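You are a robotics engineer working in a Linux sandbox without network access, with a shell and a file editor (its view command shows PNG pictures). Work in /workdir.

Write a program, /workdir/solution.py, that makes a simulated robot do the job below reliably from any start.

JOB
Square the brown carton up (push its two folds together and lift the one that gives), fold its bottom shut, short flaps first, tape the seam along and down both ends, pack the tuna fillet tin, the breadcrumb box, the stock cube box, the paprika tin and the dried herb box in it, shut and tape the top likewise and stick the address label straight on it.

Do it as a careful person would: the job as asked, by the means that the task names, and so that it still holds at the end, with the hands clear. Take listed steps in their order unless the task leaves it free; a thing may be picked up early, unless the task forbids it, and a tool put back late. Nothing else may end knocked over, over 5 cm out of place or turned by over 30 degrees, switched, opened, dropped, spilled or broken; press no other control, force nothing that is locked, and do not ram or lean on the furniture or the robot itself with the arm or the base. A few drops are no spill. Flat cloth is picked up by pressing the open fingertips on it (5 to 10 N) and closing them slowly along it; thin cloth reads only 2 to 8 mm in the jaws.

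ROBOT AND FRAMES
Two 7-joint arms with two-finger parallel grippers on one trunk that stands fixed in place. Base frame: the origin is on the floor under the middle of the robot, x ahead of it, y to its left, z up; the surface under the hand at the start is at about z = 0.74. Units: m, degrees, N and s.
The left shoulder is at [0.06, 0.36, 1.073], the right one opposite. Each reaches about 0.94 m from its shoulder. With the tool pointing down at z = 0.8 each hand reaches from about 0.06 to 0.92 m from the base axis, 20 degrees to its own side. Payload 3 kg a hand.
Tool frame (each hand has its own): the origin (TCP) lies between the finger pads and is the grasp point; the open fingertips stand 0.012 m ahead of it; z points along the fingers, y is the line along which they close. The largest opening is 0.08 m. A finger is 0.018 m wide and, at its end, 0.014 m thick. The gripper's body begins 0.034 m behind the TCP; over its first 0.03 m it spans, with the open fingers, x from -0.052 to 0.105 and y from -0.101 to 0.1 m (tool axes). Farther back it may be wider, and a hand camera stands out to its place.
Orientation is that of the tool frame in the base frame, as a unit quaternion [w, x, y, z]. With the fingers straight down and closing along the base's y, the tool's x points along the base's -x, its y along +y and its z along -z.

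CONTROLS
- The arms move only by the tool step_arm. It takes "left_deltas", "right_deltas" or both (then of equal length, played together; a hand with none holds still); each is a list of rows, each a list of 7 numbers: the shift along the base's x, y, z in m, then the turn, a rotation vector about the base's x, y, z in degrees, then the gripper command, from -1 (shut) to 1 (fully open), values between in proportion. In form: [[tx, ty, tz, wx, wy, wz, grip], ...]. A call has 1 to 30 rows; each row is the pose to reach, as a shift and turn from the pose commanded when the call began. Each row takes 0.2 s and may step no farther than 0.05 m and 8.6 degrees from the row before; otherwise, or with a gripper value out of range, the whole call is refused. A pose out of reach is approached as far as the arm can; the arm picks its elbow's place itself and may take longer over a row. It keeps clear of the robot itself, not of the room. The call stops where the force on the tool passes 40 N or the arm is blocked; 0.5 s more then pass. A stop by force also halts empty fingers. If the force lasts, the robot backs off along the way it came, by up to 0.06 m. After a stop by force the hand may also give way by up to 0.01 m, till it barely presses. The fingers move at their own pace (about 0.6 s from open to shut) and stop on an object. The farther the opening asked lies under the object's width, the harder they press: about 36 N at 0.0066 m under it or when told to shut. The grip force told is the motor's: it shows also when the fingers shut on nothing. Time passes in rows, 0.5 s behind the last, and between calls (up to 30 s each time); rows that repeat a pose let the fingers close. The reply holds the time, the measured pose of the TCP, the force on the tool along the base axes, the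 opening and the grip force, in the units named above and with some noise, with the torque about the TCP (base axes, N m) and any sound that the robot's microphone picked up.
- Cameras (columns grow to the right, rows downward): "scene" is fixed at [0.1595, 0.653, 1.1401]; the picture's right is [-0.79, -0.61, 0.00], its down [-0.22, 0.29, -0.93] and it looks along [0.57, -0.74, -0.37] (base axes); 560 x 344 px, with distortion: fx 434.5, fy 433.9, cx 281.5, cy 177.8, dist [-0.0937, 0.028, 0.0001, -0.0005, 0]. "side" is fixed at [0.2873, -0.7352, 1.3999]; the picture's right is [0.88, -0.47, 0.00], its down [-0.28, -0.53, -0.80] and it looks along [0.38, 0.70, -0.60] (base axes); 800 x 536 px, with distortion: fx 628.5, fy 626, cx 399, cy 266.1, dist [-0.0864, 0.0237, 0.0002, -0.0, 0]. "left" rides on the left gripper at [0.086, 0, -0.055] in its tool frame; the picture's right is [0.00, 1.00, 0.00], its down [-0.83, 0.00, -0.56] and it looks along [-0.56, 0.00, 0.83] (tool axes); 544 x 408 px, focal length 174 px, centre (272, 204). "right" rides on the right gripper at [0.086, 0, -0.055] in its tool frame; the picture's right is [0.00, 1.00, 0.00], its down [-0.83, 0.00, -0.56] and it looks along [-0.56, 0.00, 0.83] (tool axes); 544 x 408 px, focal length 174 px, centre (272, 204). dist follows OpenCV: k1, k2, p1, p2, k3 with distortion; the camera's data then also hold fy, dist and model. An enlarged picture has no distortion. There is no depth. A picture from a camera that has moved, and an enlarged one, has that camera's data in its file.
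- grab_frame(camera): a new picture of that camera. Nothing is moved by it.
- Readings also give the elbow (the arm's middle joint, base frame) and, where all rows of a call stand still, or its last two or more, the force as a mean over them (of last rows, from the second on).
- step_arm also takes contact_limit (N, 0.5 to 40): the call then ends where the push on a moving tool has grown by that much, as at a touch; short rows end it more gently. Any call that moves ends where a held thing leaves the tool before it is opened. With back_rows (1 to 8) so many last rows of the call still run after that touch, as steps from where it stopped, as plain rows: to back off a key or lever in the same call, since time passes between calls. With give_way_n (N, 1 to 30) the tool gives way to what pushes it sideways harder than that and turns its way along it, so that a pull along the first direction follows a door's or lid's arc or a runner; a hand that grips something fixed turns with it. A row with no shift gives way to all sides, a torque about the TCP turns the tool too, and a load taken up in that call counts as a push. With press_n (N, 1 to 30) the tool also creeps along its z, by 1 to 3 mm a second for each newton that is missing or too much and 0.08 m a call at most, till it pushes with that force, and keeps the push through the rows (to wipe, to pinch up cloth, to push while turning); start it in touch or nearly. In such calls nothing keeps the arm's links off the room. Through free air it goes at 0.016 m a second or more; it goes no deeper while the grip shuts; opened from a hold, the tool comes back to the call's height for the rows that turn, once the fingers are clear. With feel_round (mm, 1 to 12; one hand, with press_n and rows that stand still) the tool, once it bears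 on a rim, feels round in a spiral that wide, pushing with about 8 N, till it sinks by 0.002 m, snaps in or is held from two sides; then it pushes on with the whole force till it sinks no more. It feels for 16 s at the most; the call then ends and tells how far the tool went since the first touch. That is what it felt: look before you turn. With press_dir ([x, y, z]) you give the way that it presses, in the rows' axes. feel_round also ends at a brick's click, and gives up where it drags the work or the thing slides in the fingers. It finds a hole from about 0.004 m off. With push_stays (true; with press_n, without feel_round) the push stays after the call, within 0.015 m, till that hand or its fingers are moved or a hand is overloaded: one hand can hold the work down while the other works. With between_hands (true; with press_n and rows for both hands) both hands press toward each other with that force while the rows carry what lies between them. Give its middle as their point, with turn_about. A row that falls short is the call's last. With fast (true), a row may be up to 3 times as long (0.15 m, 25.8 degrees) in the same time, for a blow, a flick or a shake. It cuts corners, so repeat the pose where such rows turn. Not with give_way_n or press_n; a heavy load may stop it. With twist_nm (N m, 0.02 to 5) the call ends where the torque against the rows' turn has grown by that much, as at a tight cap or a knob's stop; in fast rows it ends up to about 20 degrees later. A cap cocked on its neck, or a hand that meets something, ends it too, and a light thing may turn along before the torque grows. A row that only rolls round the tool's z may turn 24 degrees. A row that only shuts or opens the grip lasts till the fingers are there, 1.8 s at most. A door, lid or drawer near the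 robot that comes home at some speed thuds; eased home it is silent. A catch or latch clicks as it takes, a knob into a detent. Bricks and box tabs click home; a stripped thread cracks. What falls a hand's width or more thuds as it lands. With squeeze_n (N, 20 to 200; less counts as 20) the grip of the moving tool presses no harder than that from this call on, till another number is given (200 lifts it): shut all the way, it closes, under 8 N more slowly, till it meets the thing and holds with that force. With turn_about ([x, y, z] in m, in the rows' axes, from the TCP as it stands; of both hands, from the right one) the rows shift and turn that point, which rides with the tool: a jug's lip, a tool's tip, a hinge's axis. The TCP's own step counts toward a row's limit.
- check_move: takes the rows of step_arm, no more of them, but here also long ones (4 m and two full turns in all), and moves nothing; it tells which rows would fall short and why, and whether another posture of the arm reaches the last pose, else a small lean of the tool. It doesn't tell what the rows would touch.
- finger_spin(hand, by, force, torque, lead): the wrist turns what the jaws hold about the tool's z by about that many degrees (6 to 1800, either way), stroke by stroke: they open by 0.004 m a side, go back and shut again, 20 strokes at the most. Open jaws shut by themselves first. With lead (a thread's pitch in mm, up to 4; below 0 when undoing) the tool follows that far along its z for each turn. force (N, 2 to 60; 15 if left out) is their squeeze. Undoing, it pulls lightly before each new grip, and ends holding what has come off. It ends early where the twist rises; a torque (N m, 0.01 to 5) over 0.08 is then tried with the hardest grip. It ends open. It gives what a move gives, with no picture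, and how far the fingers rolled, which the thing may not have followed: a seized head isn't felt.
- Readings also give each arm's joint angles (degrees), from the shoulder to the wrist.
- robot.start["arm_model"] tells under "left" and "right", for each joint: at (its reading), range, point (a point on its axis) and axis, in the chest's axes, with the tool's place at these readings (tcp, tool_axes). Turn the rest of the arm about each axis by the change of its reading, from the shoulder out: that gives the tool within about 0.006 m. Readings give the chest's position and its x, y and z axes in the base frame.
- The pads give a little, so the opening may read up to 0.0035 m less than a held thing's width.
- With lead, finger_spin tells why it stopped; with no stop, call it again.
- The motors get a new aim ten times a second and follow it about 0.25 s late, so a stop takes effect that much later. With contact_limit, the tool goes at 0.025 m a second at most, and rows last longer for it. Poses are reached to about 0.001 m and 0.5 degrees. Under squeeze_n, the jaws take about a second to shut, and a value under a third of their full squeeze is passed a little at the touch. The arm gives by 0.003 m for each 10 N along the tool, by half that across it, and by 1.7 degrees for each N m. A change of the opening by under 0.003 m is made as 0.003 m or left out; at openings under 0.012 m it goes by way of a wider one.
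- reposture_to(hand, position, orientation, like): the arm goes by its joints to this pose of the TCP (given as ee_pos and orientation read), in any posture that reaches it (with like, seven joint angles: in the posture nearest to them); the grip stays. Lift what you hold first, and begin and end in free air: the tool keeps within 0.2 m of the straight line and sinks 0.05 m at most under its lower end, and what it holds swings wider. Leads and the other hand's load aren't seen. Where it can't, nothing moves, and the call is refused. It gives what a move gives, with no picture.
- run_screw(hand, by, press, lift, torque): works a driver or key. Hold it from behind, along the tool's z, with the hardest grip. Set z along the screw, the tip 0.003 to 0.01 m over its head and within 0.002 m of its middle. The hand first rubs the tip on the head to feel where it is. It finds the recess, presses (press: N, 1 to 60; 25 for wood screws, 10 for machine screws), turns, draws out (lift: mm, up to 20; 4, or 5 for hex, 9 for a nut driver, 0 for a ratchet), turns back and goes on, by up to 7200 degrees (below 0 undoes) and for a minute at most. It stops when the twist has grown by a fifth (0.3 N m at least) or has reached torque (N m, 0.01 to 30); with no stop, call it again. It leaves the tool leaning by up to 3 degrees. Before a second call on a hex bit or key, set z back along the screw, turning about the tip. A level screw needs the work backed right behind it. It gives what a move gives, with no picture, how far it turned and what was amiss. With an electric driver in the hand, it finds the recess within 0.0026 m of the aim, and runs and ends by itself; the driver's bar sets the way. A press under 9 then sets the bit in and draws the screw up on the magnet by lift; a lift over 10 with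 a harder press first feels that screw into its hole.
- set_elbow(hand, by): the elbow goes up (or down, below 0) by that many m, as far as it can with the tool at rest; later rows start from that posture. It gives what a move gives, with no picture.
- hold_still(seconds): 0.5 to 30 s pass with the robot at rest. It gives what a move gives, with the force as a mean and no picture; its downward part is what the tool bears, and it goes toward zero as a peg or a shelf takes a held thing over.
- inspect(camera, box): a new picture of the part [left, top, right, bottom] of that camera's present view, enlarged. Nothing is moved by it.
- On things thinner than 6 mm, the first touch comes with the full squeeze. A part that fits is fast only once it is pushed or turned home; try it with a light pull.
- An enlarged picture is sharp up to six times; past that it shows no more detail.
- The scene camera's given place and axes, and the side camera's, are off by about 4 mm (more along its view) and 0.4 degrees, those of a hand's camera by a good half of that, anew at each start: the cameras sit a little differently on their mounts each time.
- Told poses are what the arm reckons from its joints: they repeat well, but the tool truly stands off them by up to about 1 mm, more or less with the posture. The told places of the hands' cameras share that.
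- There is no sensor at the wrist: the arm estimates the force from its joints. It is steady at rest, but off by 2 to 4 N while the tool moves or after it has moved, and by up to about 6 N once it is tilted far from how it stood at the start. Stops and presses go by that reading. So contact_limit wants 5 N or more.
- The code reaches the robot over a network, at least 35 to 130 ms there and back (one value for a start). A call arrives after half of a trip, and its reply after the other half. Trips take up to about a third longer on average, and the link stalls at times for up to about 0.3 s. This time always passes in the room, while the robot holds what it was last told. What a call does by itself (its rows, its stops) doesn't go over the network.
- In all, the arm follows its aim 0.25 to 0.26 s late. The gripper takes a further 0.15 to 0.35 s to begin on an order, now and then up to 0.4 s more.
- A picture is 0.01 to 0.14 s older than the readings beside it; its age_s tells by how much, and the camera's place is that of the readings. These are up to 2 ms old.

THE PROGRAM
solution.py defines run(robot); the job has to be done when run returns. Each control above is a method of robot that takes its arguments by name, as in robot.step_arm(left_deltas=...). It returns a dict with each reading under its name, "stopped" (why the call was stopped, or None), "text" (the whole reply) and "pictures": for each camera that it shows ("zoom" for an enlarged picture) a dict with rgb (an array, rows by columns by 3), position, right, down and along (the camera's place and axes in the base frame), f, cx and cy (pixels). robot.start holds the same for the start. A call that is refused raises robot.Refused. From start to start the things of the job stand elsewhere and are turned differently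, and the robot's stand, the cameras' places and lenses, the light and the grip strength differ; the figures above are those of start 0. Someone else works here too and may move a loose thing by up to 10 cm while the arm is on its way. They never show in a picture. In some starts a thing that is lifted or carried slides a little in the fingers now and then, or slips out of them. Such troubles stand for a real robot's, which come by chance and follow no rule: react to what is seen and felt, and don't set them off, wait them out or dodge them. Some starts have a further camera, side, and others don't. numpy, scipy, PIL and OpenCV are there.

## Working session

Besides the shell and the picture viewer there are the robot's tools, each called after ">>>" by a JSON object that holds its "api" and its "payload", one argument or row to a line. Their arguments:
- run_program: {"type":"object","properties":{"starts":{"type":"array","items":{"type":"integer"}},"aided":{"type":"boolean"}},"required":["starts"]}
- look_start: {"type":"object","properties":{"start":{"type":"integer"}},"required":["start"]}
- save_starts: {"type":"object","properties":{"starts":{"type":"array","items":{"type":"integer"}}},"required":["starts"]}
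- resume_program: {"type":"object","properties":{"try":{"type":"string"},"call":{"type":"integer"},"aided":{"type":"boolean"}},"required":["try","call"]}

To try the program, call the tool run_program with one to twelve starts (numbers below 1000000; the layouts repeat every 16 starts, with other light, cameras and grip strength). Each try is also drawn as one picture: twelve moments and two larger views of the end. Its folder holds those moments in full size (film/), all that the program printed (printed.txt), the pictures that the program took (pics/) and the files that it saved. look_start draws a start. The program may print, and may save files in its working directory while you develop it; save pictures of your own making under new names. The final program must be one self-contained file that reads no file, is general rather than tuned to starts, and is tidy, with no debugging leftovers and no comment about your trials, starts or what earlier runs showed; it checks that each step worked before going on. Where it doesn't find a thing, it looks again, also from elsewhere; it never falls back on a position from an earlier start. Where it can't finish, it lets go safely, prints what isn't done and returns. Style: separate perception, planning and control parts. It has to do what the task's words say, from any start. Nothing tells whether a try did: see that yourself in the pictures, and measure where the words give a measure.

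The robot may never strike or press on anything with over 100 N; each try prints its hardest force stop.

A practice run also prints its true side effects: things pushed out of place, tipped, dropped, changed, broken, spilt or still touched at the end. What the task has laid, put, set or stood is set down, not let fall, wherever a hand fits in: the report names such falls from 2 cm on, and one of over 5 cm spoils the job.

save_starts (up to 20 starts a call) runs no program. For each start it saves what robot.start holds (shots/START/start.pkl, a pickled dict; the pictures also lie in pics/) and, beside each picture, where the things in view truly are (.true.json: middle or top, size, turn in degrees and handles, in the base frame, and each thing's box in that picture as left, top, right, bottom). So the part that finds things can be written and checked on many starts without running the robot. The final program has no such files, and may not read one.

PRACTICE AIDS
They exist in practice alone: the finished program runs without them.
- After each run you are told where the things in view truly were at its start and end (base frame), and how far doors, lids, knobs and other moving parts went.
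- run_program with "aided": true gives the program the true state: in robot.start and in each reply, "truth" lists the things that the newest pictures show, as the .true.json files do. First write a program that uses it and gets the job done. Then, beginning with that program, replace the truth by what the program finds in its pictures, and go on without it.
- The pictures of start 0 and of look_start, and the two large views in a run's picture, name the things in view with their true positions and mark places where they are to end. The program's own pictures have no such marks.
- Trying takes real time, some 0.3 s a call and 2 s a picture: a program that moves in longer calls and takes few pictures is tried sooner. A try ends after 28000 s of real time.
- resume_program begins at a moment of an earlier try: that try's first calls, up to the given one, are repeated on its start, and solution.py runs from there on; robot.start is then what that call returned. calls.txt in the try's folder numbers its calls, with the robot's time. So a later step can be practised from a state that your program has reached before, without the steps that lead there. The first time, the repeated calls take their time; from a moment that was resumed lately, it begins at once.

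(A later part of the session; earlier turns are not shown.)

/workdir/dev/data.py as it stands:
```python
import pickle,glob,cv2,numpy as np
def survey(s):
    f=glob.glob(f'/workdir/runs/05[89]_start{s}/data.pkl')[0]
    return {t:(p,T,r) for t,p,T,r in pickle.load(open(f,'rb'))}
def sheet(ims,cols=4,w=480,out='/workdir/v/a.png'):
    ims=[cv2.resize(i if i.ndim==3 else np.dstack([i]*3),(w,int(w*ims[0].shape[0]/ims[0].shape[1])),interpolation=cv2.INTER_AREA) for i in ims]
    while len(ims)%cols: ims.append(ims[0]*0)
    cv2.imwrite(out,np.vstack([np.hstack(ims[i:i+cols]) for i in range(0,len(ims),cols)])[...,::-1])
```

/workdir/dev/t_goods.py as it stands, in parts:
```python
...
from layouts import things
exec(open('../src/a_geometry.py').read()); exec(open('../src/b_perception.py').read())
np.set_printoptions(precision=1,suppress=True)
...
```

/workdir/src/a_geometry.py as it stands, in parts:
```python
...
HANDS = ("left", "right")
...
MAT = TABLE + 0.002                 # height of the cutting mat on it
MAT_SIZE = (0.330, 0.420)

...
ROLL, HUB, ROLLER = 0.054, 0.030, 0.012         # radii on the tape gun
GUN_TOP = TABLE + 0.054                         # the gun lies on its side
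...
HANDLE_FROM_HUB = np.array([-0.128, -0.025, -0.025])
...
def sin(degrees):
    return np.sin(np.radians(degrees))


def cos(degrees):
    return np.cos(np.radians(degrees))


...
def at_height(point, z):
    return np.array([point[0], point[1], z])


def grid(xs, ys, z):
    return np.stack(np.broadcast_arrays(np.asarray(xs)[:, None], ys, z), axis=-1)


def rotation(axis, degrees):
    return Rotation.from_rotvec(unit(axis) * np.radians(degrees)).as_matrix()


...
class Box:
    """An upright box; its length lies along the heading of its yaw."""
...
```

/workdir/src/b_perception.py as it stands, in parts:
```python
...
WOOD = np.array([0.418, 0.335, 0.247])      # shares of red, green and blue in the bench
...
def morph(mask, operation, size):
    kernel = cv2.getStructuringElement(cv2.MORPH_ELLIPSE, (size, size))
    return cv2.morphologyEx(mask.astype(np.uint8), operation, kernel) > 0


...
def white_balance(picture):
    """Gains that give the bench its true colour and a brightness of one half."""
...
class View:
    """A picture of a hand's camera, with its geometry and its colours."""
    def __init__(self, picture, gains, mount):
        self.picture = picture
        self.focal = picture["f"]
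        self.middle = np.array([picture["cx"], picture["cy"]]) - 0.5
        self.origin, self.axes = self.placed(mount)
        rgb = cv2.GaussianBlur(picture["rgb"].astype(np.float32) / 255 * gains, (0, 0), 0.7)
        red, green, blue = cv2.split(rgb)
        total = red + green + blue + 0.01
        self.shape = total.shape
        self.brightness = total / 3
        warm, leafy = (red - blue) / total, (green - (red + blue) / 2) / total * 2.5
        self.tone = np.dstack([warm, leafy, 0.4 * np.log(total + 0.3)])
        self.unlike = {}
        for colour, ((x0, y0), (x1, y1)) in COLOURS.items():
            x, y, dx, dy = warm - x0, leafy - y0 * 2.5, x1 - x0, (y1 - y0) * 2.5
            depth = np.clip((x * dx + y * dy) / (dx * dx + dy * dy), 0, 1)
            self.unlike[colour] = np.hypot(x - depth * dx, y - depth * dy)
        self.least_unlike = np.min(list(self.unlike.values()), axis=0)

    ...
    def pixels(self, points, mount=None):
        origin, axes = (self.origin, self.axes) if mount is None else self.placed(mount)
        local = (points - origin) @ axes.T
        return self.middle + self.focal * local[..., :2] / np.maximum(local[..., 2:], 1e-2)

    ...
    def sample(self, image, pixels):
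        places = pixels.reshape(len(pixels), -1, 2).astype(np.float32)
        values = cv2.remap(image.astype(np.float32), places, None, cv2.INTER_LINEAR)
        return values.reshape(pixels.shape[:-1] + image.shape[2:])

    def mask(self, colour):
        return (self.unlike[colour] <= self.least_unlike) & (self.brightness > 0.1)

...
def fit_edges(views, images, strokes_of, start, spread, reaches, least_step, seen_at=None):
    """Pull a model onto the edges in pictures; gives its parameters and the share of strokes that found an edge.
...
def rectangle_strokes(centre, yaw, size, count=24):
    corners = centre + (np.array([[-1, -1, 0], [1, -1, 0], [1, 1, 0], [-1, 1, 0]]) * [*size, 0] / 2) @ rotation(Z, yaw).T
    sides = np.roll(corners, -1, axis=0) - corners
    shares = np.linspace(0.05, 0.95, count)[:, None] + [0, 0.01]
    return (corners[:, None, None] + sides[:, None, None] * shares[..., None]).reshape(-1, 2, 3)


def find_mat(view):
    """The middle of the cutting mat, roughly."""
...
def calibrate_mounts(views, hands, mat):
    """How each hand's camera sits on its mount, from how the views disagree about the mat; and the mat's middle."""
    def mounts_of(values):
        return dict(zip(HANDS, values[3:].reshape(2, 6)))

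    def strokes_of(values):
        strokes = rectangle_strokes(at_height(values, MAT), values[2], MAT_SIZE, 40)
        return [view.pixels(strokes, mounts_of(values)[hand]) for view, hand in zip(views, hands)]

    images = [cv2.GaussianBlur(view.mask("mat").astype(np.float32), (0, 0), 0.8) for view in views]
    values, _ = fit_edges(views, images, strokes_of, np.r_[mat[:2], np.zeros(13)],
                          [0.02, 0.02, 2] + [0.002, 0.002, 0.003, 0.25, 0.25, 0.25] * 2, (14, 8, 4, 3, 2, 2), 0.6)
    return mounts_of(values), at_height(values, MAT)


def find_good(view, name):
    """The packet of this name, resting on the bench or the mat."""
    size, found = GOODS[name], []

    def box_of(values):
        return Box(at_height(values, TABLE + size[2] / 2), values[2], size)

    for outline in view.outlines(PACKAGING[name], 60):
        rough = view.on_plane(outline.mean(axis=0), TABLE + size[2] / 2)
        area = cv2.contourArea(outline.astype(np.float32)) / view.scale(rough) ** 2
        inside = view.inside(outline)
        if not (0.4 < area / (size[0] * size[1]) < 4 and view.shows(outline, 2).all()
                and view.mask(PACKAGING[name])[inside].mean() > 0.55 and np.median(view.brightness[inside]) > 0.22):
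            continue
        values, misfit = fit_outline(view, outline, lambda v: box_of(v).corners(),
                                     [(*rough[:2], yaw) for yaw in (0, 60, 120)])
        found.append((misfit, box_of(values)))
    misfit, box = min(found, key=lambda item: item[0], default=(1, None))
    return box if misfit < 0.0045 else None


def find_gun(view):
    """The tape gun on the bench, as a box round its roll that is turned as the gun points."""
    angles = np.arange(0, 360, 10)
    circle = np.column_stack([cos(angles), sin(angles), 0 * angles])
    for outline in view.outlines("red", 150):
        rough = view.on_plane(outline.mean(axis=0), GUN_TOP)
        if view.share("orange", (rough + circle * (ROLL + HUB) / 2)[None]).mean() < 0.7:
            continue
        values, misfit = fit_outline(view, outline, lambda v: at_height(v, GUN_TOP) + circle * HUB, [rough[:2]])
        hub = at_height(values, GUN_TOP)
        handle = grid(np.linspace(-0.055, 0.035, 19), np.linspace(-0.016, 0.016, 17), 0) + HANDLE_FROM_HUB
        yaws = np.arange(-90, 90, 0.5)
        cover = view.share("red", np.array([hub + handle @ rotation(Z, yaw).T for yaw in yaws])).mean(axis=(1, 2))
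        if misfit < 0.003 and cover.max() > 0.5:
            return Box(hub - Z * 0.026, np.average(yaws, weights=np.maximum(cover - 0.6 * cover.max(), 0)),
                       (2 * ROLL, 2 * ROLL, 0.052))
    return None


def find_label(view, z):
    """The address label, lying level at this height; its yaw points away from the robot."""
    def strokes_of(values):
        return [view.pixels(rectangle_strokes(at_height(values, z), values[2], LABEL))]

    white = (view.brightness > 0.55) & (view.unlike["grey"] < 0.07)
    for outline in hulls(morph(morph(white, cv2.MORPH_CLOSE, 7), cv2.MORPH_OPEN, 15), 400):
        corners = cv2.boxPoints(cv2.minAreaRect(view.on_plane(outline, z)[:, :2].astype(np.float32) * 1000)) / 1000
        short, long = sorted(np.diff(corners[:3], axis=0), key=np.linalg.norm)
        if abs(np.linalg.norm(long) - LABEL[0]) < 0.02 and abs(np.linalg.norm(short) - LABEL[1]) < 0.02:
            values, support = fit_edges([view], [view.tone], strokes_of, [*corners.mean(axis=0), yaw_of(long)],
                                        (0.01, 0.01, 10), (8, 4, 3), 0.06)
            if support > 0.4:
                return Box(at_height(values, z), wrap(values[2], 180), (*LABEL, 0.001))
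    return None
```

View /workdir/v/a.png

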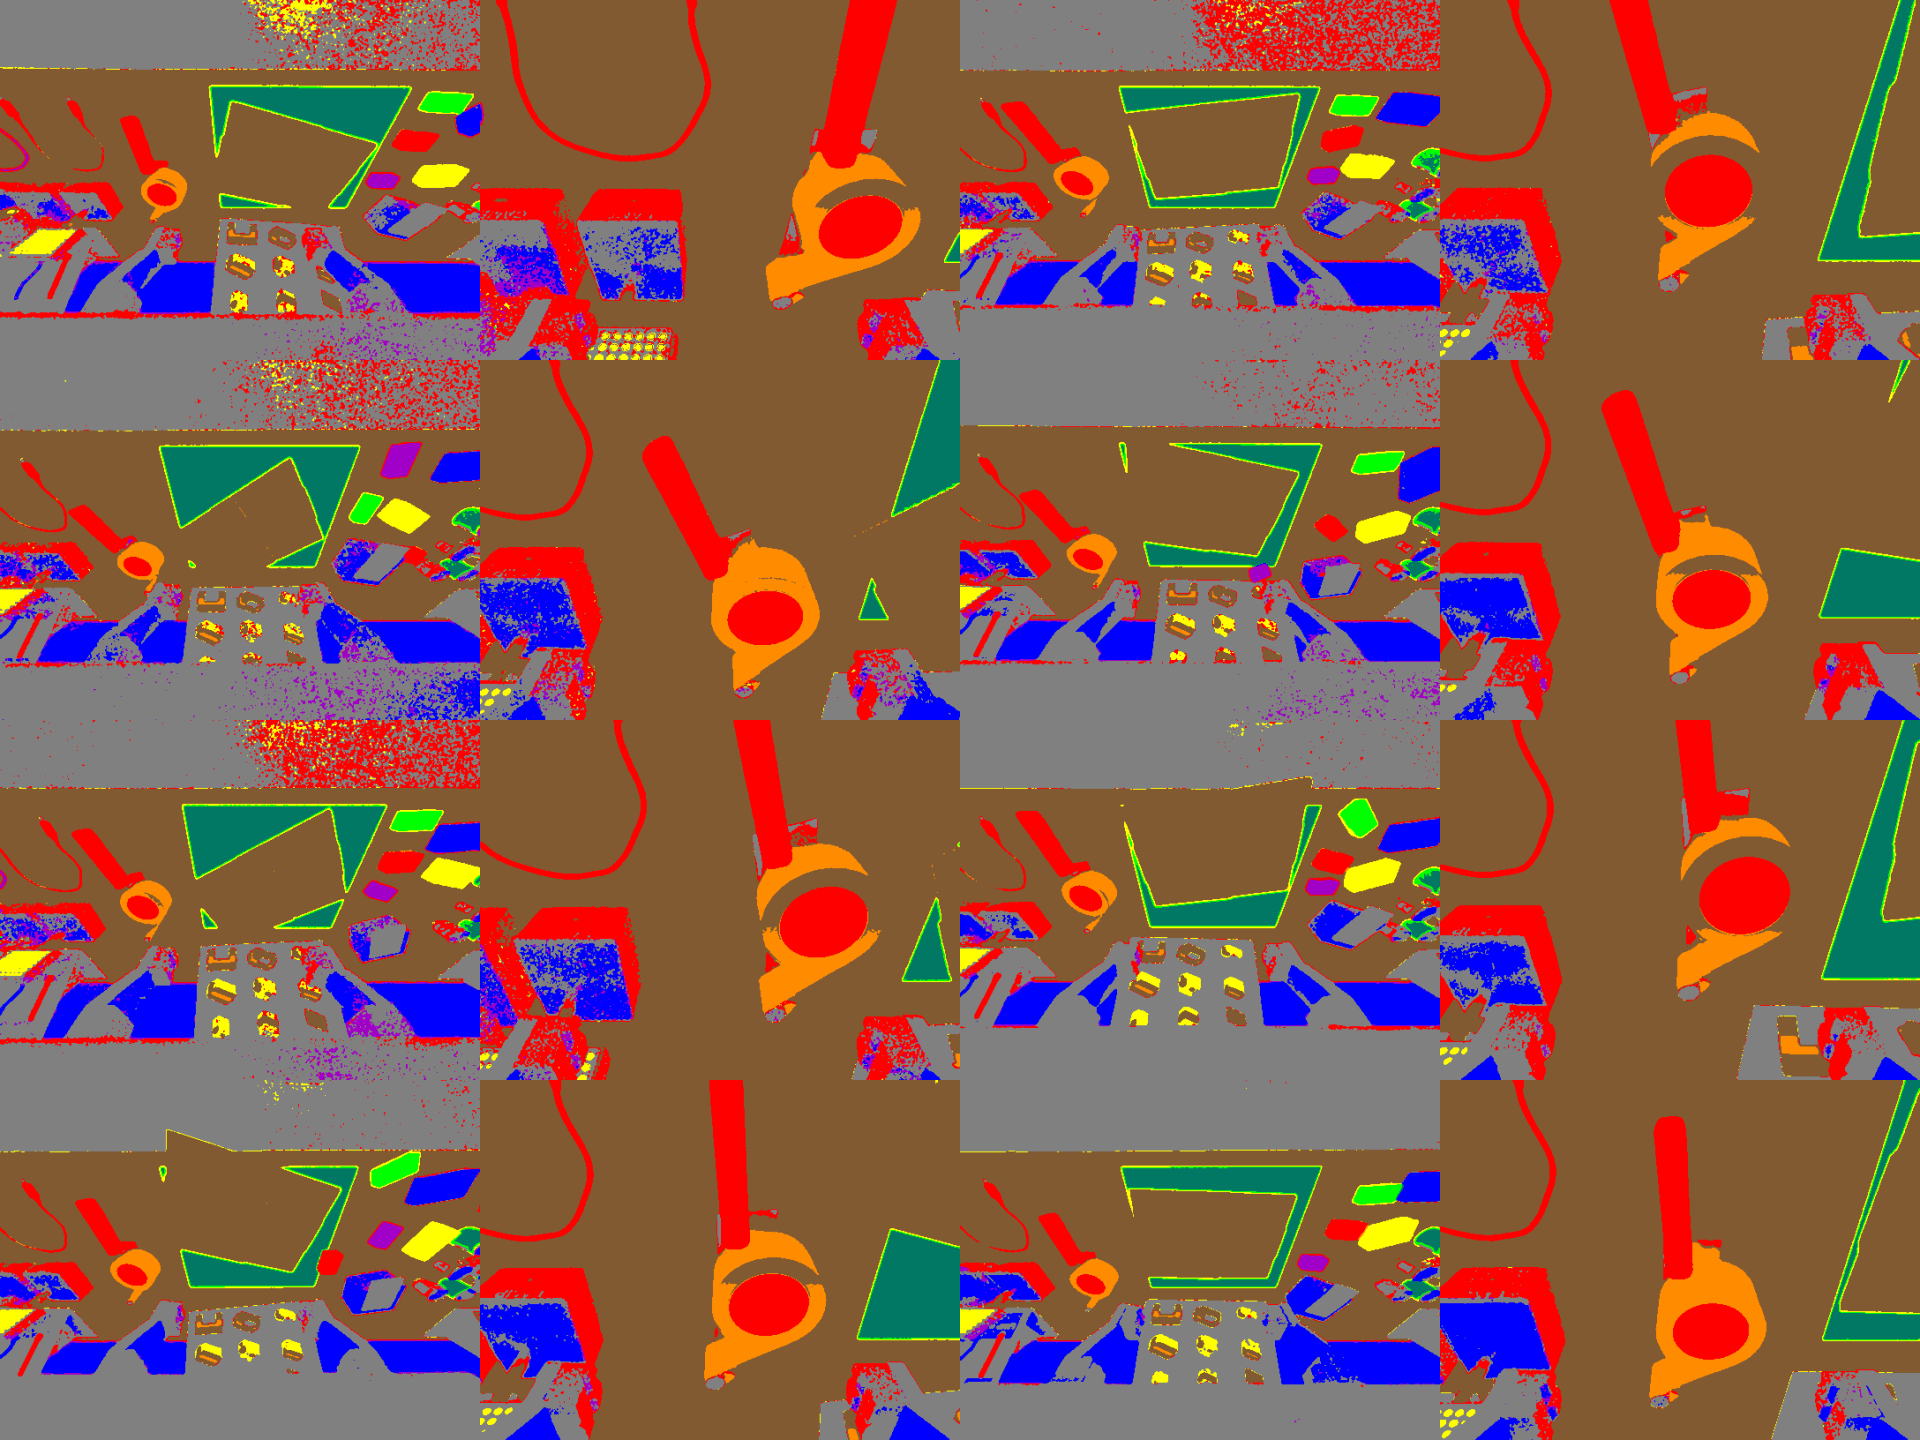

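```bash
cd /workdir; python - <<'E'
s=open('src/a_geometry.py').read()
s=s.replace('MAT_SIZE = (0.330, 0.420)','MAT_SIZE = (0.330, 0.400)')
open('src/a_geometry.py','w').write(s)
s=open('src/b_perception.py').read()
s=s.replace('''    images = [cv2.GaussianBlur(view.mask("mat").astype(np.float32), (0, 0), 0.8) for view in views]
''','''    images = [view.tone[..., :2] * morph(morph(view.mask("mat"), cv2.MORPH_OPEN, 3), cv2.MORPH_DILATE, 41)[..., None]
              for view in views]
''').replace("(14, 8, 4, 3, 2, 2), 0.6)","(12, 8, 4, 3, 2, 2), 0.13)")
a=s.index('def find_gun'); b=s.index('def find_label')
s=s[:a]+'''def find_gun(view):
    """The tape gun on the bench, as a box round its roll that is turned as the gun points."""
    red = (view.tone[..., 0] > 0.12) & (view.tone[..., 1] < -0.17)
    cell = 0.004
    points = grid(np.arange(0.45, 1.0, cell), np.arange(-1.0, 0.3, cell), GUN_TOP)
    radii = np.hypot(*np.mgrid[-12:13, -12:13]) * cell
    disc, ring = radii < HUB - cell, (radii > HUB + cell) & (radii < ROLL - cell)
    likeness = cv2.filter2D(view.sample(red, view.pixels(points)), -1, disc / disc.sum() - ring / ring.sum())
    if likeness.max() < 0.8:
        return None
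    angles = np.arange(0, 360, 10)[:, None] + [0, 1]
    rim = np.stack([cos(angles), sin(angles), 0 * angles], axis=-1) * HUB
    values, _ = fit_edges([view], [view.tone[..., 1]], lambda v: [view.pixels(at_height(v, GUN_TOP) + rim)],
                          points[likeness > 0.97 * likeness.max()].mean(axis=0)[:2], (0.01, 0.01), (8, 4, 3), 0.08)
    hub = at_height(values, GUN_TOP)
    handle = grid(np.linspace(-0.055, 0.035, 19), np.linspace(-0.014, 0.014, 15), 0) + HANDLE_FROM_HUB
    yaws = np.arange(-90, 90, 0.5)
    cover = view.sample(red, view.pixels(np.array([hub + handle @ rotation(Z, yaw).T for yaw in yaws]))).mean(axis=(1, 2))
    if cover.max() < 0.5:
        return None
    return Box(hub - Z * 0.026, np.average(yaws, weights=np.maximum(cover - 0.6 * cover.max(), 0)),
               (2 * ROLL, 2 * ROLL, 0.052))


'''+s[b:]
s=s.replace("if support > 0.4:","if support > 0.7:")
open('src/b_perception.py','w').write(s)
E
cd dev; python t_goods.py 2>&1 | sed 's/array//g; s/np.float64//g; s/[()]//g'
```

```text
0 [ 702.5 -175.   742. ] [ 702.5 -177.8  742. ] {'left': [-2.3, -0.4,  6.5, -0.1,  0. , -0.1], 'right': [ 2.8, -0.6,  8.4, -0. , -0.1,  0.1]} 0.18
    tuna [ 8.3, -5.6], -1 | brea [ 3.7, -4.9], -1 | stoc [ 7.1, -2.7], 2 | papr [ 5.7, -2.3], 3 | drie [ 4.3, -3.3], -1 | 
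    tuna None | brea [ 5.7, -3.6], 0 | stoc [ 9.5, -0.9], 1 | papr [7.3, 0.1], 0 | drie [ 6. , -2.8], 2 | 
    gun [-5.7,  9.5], 0.7 gun [-2. ,  8.8], 2.3 label [  78.1, -165.3], 8.9 label [ 0.7, -3.9], 0.1 label [ 0.4, -3.5], 0.1 
1 [ 700. -275.  742.] [ 693.6 -277.   742. ] {'left': [-1.8,  0.5,  0.9,  0. ,  0. ,  0.1], 'right': [ 2. , -5.2,  2.1, -0.1, -0.1, -0. ]} 0.17
    tuna [-1.1, -2.1], 0 | brea [-3.1, -3.5], 1 | stoc [-1.8, -3. ], 1 | papr [-1.9, -1.8], 1 | drie [-3.3, -2.4], 0 | 
    tuna [ 0.6, -2.7], 0 | brea [-1.5, -3.6], 1 | stoc [-1.3, -2.2], 2 | papr [-0.7, -1.7], 2 | drie [-1.3, -3.3], -1 | 
    gun [-14.7,  12.1], 2.9 gun [-4.3,  3.6], 2.1 label [-6.3, -2.9], 0.3 label [-4.4, -3.6], 0.2 label [-4.5, -3.5], 0.4 
2 [ 697.5 -277.5  742. ] [ 695.3 -275.9  742. ] {'left': [-4.2,  0.3,  0.7, -0. ,  0. ,  0.1], 'right': [ 3.3, -1.9,  3.7, -0.2, -0.1, -0. ]} 0.17
    tuna [ 0. , -3.8], 0 | brea [-2.2, -2.6], 0 | stoc [-0.8, -2.8], -3 | papr [-4.2, -4.7], -2 | drie [-0.5, -2.2], -2 | 
    tuna None | brea [-0.8, -3.9], 0 | stoc [ 0.1, -2.3], -1 | papr [-2.8, -5.6], -6 | drie None | 
    gun [-14. ,  11.4], 2.3 gun [-10.8,   8.2], 3.3 label [-6.8, -1. ], -0.2 label [-4.8, -3.1], -0.1 label [-5.3, -3. ], -0.2 
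3 [ 696.7 -276.7  742. ] [ 695.8 -277.9  742. ] {'left': [-1.4, -0.7,  2.3, -0.4, -0. , -0.1], 'right': [ 1.4, -0.3,  6.5, -0.1, -0.2, -0. ]} 0.17
    tuna [ 0.4, -4.1], 0 | brea [-0.3, -3.9], 1 | stoc [-0.2, -3.6], 0 | papr [-2.1, -2.4], -4 | drie [ 0.5, -4.1], 5 | 
    tuna None | brea [ 0.4, -3.6], -1 | stoc [ 0.9, -2.6], 0 | papr [ 0.3, -3.4], 1 | drie [ 2.7, -4.5], 6 | 
    gun [-13.9,  11.1], 2.8 gun [-6.7,  5.8], 2.9 label [-4.9, -3.9], 0.3 label [-3.6, -4.2], 0.2 label [-4.1, -4.4], 0.1 
4 [ 700.  -227.5  742. ] [ 697.5 -228.5  742. ] {'left': [-2.8, -0.4,  4.6, -0.1, -0. , -0. ], 'right': [ 3.1, -0.5, 11.6, -0.3, -0.1, -0. ]} 0.17
    tuna [ 1.9, -3.5], 1 | brea [ 0.9, -3.9], 0 | stoc [ 2. , -3.1], 0 | papr [ 0.3, -3.2], 1 | drie [-0.2, -2.8], 3 | 
    tuna [ 3.2, -5.2], 0 | brea [ 1.2, -4.6], 0 | stoc [ 3.1, -2.2], 0 | papr [ 0.1, -2.1], 1 | drie [ 0.4, -3.4], 2 | 
    gun [-10.,  10.], 2.1 gun [-0.6, -3.3], -2.2 label [-3.4, -3.3], 0.1 label [-3. , -3.7], 0.3 label [-3.6, -3.6], 0.2 
5 [ 707.5 -275.   742. ] [ 699.3 -275.2  742. ] {'left': [-1.7, -0.3,  2.7, -0.1, -0.2, -0.1], 'right': [ 1.7, -0.6,  6.4, -0.1, -0.1, -0. ]} 0.17
    tuna [2.7, 0.8], 0 | brea [1.5, 0.1], 0 | stoc [ 2.5, -0.5], 1 | papr [1.1, 1.2], 3 | drie [ 3. , -0.6], 0 | 
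    tuna [ 3.7, -0. ], 0 | brea [1.6, 0.8], -1 | stoc None | papr [2.2, 1.4], 1 | drie [ 3.1, -0.8], 0 | 
    gun [-7.9, 12.7], 1.8 gun None label [-0.8,  0. ], 0.1 label None label [ 0.3, -0.1], 0.1 
6 [ 702.5 -277.5  742. ] [ 696.3 -277.2  742. ] {'left': [-1.8,  0. ,  2.9, -0.1, -0. ,  0. ], 'right': [ 1.8, -0.9,  1.4, -0.3, -0.2, -0.1]} 0.17
    tuna [-0.5, -2.2], 0 | brea [-1.3, -2. ], 0 | stoc None | papr [-0.5, -2.8], -4 | drie [-1.1, -2.4], 0 | 
    tuna None | brea [-0.7, -2.1], 0 | stoc None | papr [-0. , -4.2], -5 | drie [-0.3, -2.2], 1 | 
    gun [-7.3, 13.8], 3.1 gun [-12. ,   8.7], 3.9 label [-4. , -2.2], -0.5 label [-2.8, -2.7], -0.4 label [-3.4, -2.7], -0.3 
7 [ 700.  -272.5  742. ] [ 695.8 -275.5  742. ] {'left': [-1.1,  0.1,  5.3, -0. , -0. ,  0.1], 'right': [ 1.2, -2. ,  4. , -0.1, -0. , -0. ]} 0.17
    tuna [ 0.9, -3.3], 0 | brea [-1.8, -3.3], 1 | stoc [ 0.7, -2.3], 0 | papr [-1.4, -1.6], 2 | drie [-2.8, -1.6], 1 | 
    tuna [ 4.3, -6.6], -1 | brea [ 0.1, -5.3], -1 | stoc [ 2.3, -2.5], 0 | papr [ 0.7, -2.9], 0 | drie [-0.8, -2.6], 1 | 
    gun [-11.1,  14.6], 1.9 gun [-12.4,  -0.2], -1.3 label [-7.1, -0.8], -0.2 label None label [-5.5, -2.7], -0.1 
8 [ 696.7 -178.3  742. ] [ 695.9 -178.9  742. ] {'left': [-3.1, -0.5,  3.2, -0.2,  0. , -0. ], 'right': [ 3.4, -0.4,  7.6,  0. , -0.1, -0. ]} 0.18
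    tuna [ 1.3, -8.7], 0 | brea [-1.6, -6.7], -1 | stoc [ 0.8, -4.9], 0 | papr [-1.1, -4.4], 0 | drie [-4.8, -6.7], 0 | 
    tuna None | brea [ 0.2, -6.6], -1 | stoc [ 3. , -4.9], 0 | papr [ 1.2, -4.3], 2 | drie [-2.2, -6.7], -1 | 
    gun [-12.6,  10.7], 2.5 gun [-8.2, -7.2], -2.3 label [ 101.5, -143.1], 19.0 label [-3.9, -5.8], -0.0 label [-4.5, -5.3], -0.0 
9 [ 700.  -282.5  742. ] [ 696.7 -277.6  742. ] {'left': [-5.4, -0.4,  5.5, -0.5, -0. , -0. ], 'right': [ 2.7, -0.4,  2.4, -0.2, -0.4, -0.1]} 0.18
    tuna [ 0. , -4.5], 1 | brea [-2.6, -4.1], 0 | stoc [ 1.4, -5. ], -2 | papr [-0.7, -3.1], 2 | drie [-1.8, -2.7], -3 | 
    tuna [ 2.4, -7.6], 0 | brea [-0.5, -5.1], -1 | stoc None | papr [ 0.5, -3.4], 0 | drie [ 0.5, -5. ], -2 | 
    gun [-11.1,  10.5], 2.3 gun [-16. ,   5.6], 3.5 label [-8.1, -2.4], -0.3 label [-5.2, -4.4], -0.1 label [-5.6, -4.4], -0.3 
10 [ 700.  -277.5  742. ] [ 698.  -277.5  742. ] {'left': [-3.7, -0.1,  4.8, -0.1, -0. ,  0. ], 'right': [ 3.8, -1.2, 11.8, -0.3, -0.1, -0.1]} 0.17
    tuna [ 3.2, -1.7], 0 | brea [ 3. , -2.8], 0 | stoc [ 2.6, -2.2], 1 | papr [ 2.6, -0.7], 2 | drie [ 2.7, -2.2], 1 | 
    tuna [ 3.1, -4.1], -1 | brea [ 3.7, -1.8], 1 | stoc None | papr [ 2.4, -0.9], 1 | drie [ 3.6, -1.3], 1 | 
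    gun [-9.4, 10.6], 1.2 gun [-4. , -3.6], -2.3 label [-0.3, -1.3], 0.7 label [ 1. , -2.5], -0.2 label [ 0.1, -2.4], -0.1 
11 [ 700. -330.  742.] [ 696.8 -329.3  742. ] {'left': [-2.5,  0. ,  4.4, -0.1, -0. ,  0. ], 'right': [ 2.3, -1.4,  3.3, -0.2, -0.1, -0.1]} 0.17
    tuna [ 2.8, -4.9], 2 | brea [ 0.9, -6.1], -1 | stoc [ 1.2, -4.6], 2 | papr [ 0.3, -3.4], -1 | drie [-0.1, -5.1], 1 | 
    tuna [ 2.6, -6.2], -2 | brea [ 2. , -8.1], 1 | stoc None | papr [ 1.2, -4.6], 1 | drie [ 1.4, -5.6], -2 | 
    gun [-11.4,  11. ], 2.7 gun [-15.6,  -2.4], 0.9 label [-4.2, -4.5], 0.0 label [-2.2, -6.5], -0.2 label [-3.6, -6.5], -0.2 
12 [ 700.  -322.5  742. ] [ 695.5 -325.5  742. ] {'left': [-0.8, -0.1,  4.6, -0.1, -0. , -0. ], 'right': [ 0.9, -1.1,  7. , -0.4, -0.1,  0. ]} 0.18
    tuna [ 1.2, -3. ], -1 | brea [-1.2, -3.5], 0 | stoc [-3.4, -4.8], 5 | papr [0.8, 0.2], 1 | drie [-1.5, -2.3], -7 | 
    tuna [ 3.5, -6.9], -1 | brea [ 0.9, -4.2], -1 | stoc [-1. , -5.4], -1 | papr None | drie None | 
    gun [-13.7,  11.9], 2.0 gun [-5.6,  8.1], 2.9 label [-5.8, -1. ], -0.2 label [-3. , -3.7], -0.1 label [-3.6, -3.4], -0.0 
13 [ 680. -275.  742.] [ 683.7 -275.2  742. ] {'left': [ 0. ,  2.2, 15.5,  0.2, -0.1,  0.1], 'right': [-0. , -7.1, -3.4, -0.2, -0. ,  0.1]} 0.16
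    tuna [13.4, -1.8], 1 | brea [12.7, -2.8], 0 | stoc [13.1, -1.6], 1 | papr [13.1,  0.3], -3 | drie [10.9, -1.8], -1 | 
    tuna None | brea [12.9, -5.2], -1 | stoc [12.9, -2.3], 0 | papr [14.1, -1.2], 0 | drie [11.5, -3.4], 3 | 
    gun [-17.1,   2. ], 2.2 gun [-7.2, -2.1], 0.1 label [8.6, 0.1], 0.3 label [ 132.7, -117.5], 9.7 label [ 7.6, -1.4], 0.7 
14 [ 700.  -372.5  742. ] [ 698.3 -373.   742. ] {'left': [-2.5, -0.3,  0.9, -0.2,  0. , -0. ], 'right': [ 2.6, -0.4,  6.9, -0.3, -0.1, -0. ]} 0.17
    tuna [4.3, 0.2], 2 | brea [2.1, 0.2], 0 | stoc None | papr [2.3, 1.9], 4 | drie [2.7, 0.6], 0 | 
    tuna [ 5.5, -1.3], 0 | brea [ 3.6, -0.2], 0 | stoc None | papr [3.9, 0.4], 1 | drie [4.5, 0. ], 1 | 
    gun [-8.5, 17.3], 1.5 gun [-5.7,  0.1], -2.4 label None label [ 0.7, -1.3], -0.2 label [ 0. , -1.4], -0.3 
15 [ 700.  -277.5  742. ] [ 697.3 -277.3  742. ] {'left': [-1.3, -0.1,  2.4, -0.1, -0. , -0. ], 'right': [ 1.3, -1.1,  5.8, -0.2, -0.3, -0. ]} 0.17
    tuna [ 1.3, -4.2], 0 | brea [-2.1, -4.7], 0 | stoc [ 1.3, -3.5], 3 | papr [ 2.9, -1.9], -6 | drie [ 0.1, -2.9], 2 | 
    tuna None | brea [ 0. , -5.4], 0 | stoc [ 2.5, -2.7], 1 | papr [ 1.2, -3.1], 0 | drie [ 1.4, -4.3], -1 | 
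    gun [-10.6,  10.1], 1.5 gun [-10.4,   7.7], 3.3 label [-4.7, -1.5], -0.3 label [-2.9, -3.6], -0.4 label [-3.1, -3.6], -0.4 
```

```bash
cd /workdir; python - <<'E'
s=open('src/b_perception.py').read()
s=s.replace('''        self.tone = np.dstack([warm, leafy, 0.4 * np.log(total + 0.3)])
''','''        self.deep_red = (warm > 0.12) & (leafy < -0.17)
        self.greener = 3 * (green - red * WOOD[1] / WOOD[0])        # than wood or cardboard, in light or shade
        self.tone = np.dstack([self.greener, 2 * (blue - red * WOOD[2] / WOOD[0]), self.brightness])
''')
a=s.index('    def strokes_of(values):\n        strokes = rectangle'); b=s.index('def find_good')
s=s[:a]+'''    def strokes_of(values):
        strokes = rectangle_strokes(at_height(values, MAT - 0.001), values[2], values[3:5], 40)
        return [view.pixels(strokes, mounts_of(values)[hand]) for view, hand in zip(views, hands)]

    values, _ = fit_edges(views, [np.clip(view.greener, 0, 0.6) for view in views], strokes_of,
                          np.r_[mat[:2], 0, MAT_SIZE, np.zeros(12)],
                          [0.03, 0.03, 2, 0.002, 0.002] + [0.002, 0.002, 0.003, 0.25, 0.25, 0.25] * 2,
                          (14, 10, 6, 4, 3, 2, 2), 0.15)
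    return mounts_of(values), at_height(values, MAT)


'''+s[b:]
s=s.replace("values[3:].reshape(2, 6)","values[5:].reshape(2, 6)")
s=s.replace('''    red = (view.tone[..., 0] > 0.12) & (view.tone[..., 1] < -0.17)
''','').replace("view.sample(red,","view.sample(view.deep_red,").replace("[view.tone[..., 1]]","[view.greener]")
open('src/b_perception.py','w').write(s)
E
cd dev; cat > t_gun.py <<'E'
from data import *
exec(open('../src/a_geometry.py').read()); exec(open('../src/b_perception.py').read())
np.set_printoptions(precision=1,suppress=True)
ims=[]
for s in range(16):
    D=survey(s); G={h:white_balance(D['wide_'+h][0]) for h in HANDS}; V=lambda t,h,m=np.zeros(6):View(D[t][0],G[h],m)
    g=V('gun','right'); t=D['gun'][1]['red tape gun']; R=rotation(Z,t['yaw']); hub=at_height(t['centre'],GUN_TOP)+R@[0.04,0.009,0]
    a=np.arange(0,360,10)[:,None]+[0,1]; rim=np.stack([cos(a),sin(a),0*a],-1)
    v,su=fit_edges([g],[g.greener],lambda v:[g.pixels(at_height(v,GUN_TOP)+rim*v[2])],[*hub[:2],0.034],(.01,.01,.01),(14,8,4,3),0.08)
    print(s,(at_height(v,GUN_TOP)-hub)@R*1000,v[2]*1000,su,t)
    views=[V('wide_right','right'),V('wide_left','left'),V('flat','right')]; mat=find_mat(views[0])
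    M,m=calibrate_mounts(views,['right','left','right'],mat); print('      ',m*1000,{h:np.r_[M[h][:3]*1000,M[h][3:]] for h in M})
    if s<4:
        P=grid(np.arange(0.12,-0.22,-0.0007),np.arange(0.1,-0.1,-0.0007),0)@R.T+hub
        for dz in (0,-0.02): ims.append(g.sample(g.picture['rgb'],g.pixels(P+Z*dz)).astype(np.uint8))
sheet(ims,8,240)
E
python t_gun.py
```

```text
0 [0.4 2.5 0. ] 36.650514267829436 1.0 {'name': 'red tape gun', 'centre': [0.737, -0.535, 0.769], 'size': [0.307, 0.125, 0.058], 'yaw': 0.0, 'tilt': 0, 'foot_top_z': [0.74, 0.798], 'handles': [[0.644, -0.551, 0.769]]}
       [ 703.2 -179.3  742. ] {'left': array([-0.4, -0.6,  3.1, -0.1, -0. , -0.1]), 'right': array([ 0.5, -0.4,  4.6, -0. , -0. ,  0. ])}
1 [-3.9  0.3  0. ] 36.35844910189503 1.0 {'name': 'red tape gun', 'centre': [0.703, -0.643, 0.769], 'size': [0.307, 0.125, 0.058], 'yaw': 12.0, 'tilt': 0, 'foot_top_z': [0.74, 0.798], 'handles': [[0.615, -0.68, 0.769]]}
       [ 695.1 -278.   742. ] {'left': array([-1.1,  0.5,  1.5,  0. , -0. ,  0.1]), 'right': array([ 1.2, -4.4,  0.9, -0.1, -0.1, -0. ])}
2 [-5.6  0.8  0. ] 35.91714081391586 1.0 {'name': 'red tape gun', 'centre': [0.787, -0.629, 0.769], 'size': [0.307, 0.125, 0.058], 'yaw': 22.0, 'tilt': 0, 'foot_top_z': [0.74, 0.798], 'handles': [[0.706, -0.68, 0.769]]}
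       [ 696.4 -276.7  742. ] {'left': array([-2.2,  0.5, -0. ,  0. ,  0.1,  0.1]), 'right': array([ 2.2, -1.5,  3.1, -0.2, -0.1, -0. ])}
3 [-8.2  1.4  0. ] 36.08773211288347 1.0 {'name': 'red tape gun', 'centre': [0.764, -0.64, 0.769], 'size': [0.307, 0.125, 0.058], 'yaw': 15.0, 'tilt': 0, 'foot_top_z': [0.74, 0.798], 'handles': [[0.679, -0.682, 0.769]]}
       [ 697.3 -279.2  742. ] {'left': array([-0.5, -0.7,  1.4, -0.3, -0. , -0.1]), 'right': array([ 0.5, -0.2,  5.5,  0. , -0.1, -0. ])}
4 [-2.8  2.   0. ] 37.16622422383992 1.0 {'name': 'red tape gun', 'centre': [0.716, -0.581, 0.769], 'size': [0.307, 0.125, 0.058], 'yaw': 15.0, 'tilt': 0, 'foot_top_z': [0.74, 0.798], 'handles': [[0.63, -0.621, 0.769]]}
       [ 699.2 -230.4  742. ] {'left': array([-0.7, -0.1,  1.3, -0.1, -0. , -0. ]), 'right': array([ 0.7, -0.8,  7.5, -0.1, -0.1, -0. ])}
5 [-4.6  2.9  0. ] 36.63774725660107 1.0 {'name': 'red tape gun', 'centre': [0.69, -0.614, 0.769], 'size': [0.307, 0.125, 0.058], 'yaw': 8.0, 'tilt': 0, 'foot_top_z': [0.74, 0.798], 'handles': [[0.6, -0.644, 0.769]]}
       [ 699.5 -276.8  742. ] {'left': array([-0.5, -0.3,  2.7, -0.1, -0.2, -0.1]), 'right': array([ 0.5, -0.6,  3.6, -0.1, -0. , -0. ])}
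6 [-5.9  0.8  0. ] 35.58483874050104 1.0 {'name': 'red tape gun', 'centre': [0.739, -0.618, 0.769], 'size': [0.307, 0.125, 0.058], 'yaw': 4.0, 'tilt': 0, 'foot_top_z': [0.74, 0.798], 'handles': [[0.647, -0.643, 0.769]]}
       [ 698.3 -278.2  742. ] {'left': array([-1. ,  0.2,  2.5, -0. , -0.1,  0. ]), 'right': array([ 1. , -1. ,  0.6, -0.1, -0.2, -0. ])}
7 [-4.3  4.7  0. ] 35.67866711591093 1.0 {'name': 'red tape gun', 'centre': [0.771, -0.637, 0.769], 'size': [0.307, 0.125, 0.058], 'yaw': 3.0, 'tilt': 0, 'foot_top_z': [0.74, 0.798], 'handles': [[0.679, -0.659, 0.769]]}
       [ 696.4 -276.6  742. ] {'left': array([-0.3,  0.1,  4.1, -0. , -0.1,  0. ]), 'right': array([ 0.3, -2.1,  3.1, -0.1, -0. , -0. ])}
8 [-8.6  0.7  0. ] 35.60613934460106 1.0 {'name': 'red tape gun', 'centre': [0.794, -0.522, 0.769], 'size': [0.307, 0.125, 0.058], 'yaw': 13.0, 'tilt': 0, 'foot_top_z': [0.74, 0.798], 'handles': [[0.707, -0.56, 0.769]]}
       [ 696.5 -180.1  742. ] {'left': array([-1. , -0.6,  0.7, -0.1,  0. , -0. ]), 'right': array([ 1. , -0.1,  4.4,  0. , -0. , -0. ])}
9 [-7.7 -1.7  0. ] 35.57041359837176 1.0 {'name': 'red tape gun', 'centre': [0.777, -0.611, 0.769], 'size': [0.307, 0.125, 0.058], 'yaw': 9.0, 'tilt': 0, 'foot_top_z': [0.74, 0.798], 'handles': [[0.688, -0.644, 0.769]]}
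       [ 699.6 -278.8  742. ] {'left': array([-2.6, -0.4,  3.7, -0.2, -0. , -0. ]), 'right': array([ 2.3, -0.1,  0.1, -0. , -0.3, -0.1])}
10 [-1.1  0.2  0. ] 36.91166524801043 1.0 {'name': 'red tape gun', 'centre': [0.763, -0.626, 0.769], 'size': [0.307, 0.125, 0.058], 'yaw': 2.0, 'tilt': 0, 'foot_top_z': [0.74, 0.798], 'handles': [[0.67, -0.646, 0.769]]}
       [ 699.8 -280.4  742. ] {'left': array([-0.8, -0. ,  1.2, -0.1, -0.1, -0. ]), 'right': array([ 0.8, -0.9,  5.8, -0.1, -0.1, -0. ])}
11 [-5.3 -1.8  0. ] 35.287814495546826 1.0 {'name': 'red tape gun', 'centre': [0.77, -0.672, 0.769], 'size': [0.307, 0.125, 0.058], 'yaw': 16.0, 'tilt': 0, 'foot_top_z': [0.74, 0.798], 'handles': [[0.685, -0.714, 0.769]]}
       [ 698.  -331.4  742. ] {'left': array([-0.8,  0.2,  2.8, -0.1, -0. ,  0.1]), 'right': array([ 0.8, -1.4,  1.1, -0.1, -0.1, -0.1])}
12 [-3.3  1.9  0. ] 36.010766982737245 1.0 {'name': 'red tape gun', 'centre': [0.757, -0.666, 0.769], 'size': [0.307, 0.125, 0.058], 'yaw': 17.0, 'tilt': 0, 'foot_top_z': [0.74, 0.798], 'handles': [[0.673, -0.71, 0.769]]}
       [ 697.6 -326.5  742. ] {'left': array([-0.3,  0. ,  4.5, -0. , -0.1, -0. ]), 'right': array([ 0.3, -1.9,  6.3, -0.2, -0.1,  0. ])}
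13 [-3.8  0.2  0. ] 36.63419019775191 1.0 {'name': 'red tape gun', 'centre': [0.777, -0.635, 0.769], 'size': [0.307, 0.125, 0.058], 'yaw': 7.0, 'tilt': 0, 'foot_top_z': [0.74, 0.798], 'handles': [[0.686, -0.663, 0.769]]}
       [ 695.1 -279.   742. ] {'left': array([ 1.4, -1.2,  0.4, -0.1, -0.1, -0.1]), 'right': array([-1.3,  0.2,  3.1,  0. ,  0.3,  0. ])}
14 [-2.8  1.7  0. ] 36.48356045551012 1.0 {'name': 'red tape gun', 'centre': [0.705, -0.736, 0.769], 'size': [0.307, 0.125, 0.058], 'yaw': 0.0, 'tilt': 0, 'foot_top_z': [0.74, 0.798], 'handles': [[0.612, -0.753, 0.769]]}
       [ 700.7 -374.5  742. ] {'left': array([-1. , -0.1,  0.6, -0.1,  0. ,  0. ]), 'right': array([ 1. , -0.6,  4.5, -0. , -0.1, -0.1])}
15 [-4.5  0.9  0. ] 36.08754512871362 1.0 {'name': 'red tape gun', 'centre': [0.73, -0.607, 0.769], 'size': [0.307, 0.125, 0.058], 'yaw': 8.0, 'tilt': 0, 'foot_top_z': [0.74, 0.798], 'handles': [[0.639, -0.637, 0.769]]}
       [ 698.5 -277.   742. ] {'left': array([-0.1, -0.2,  0.9, -0. , -0.1, -0.1]), 'right': array([ 0.1, -0.3,  1.4, -0.2, -0.1, -0. ])}
```

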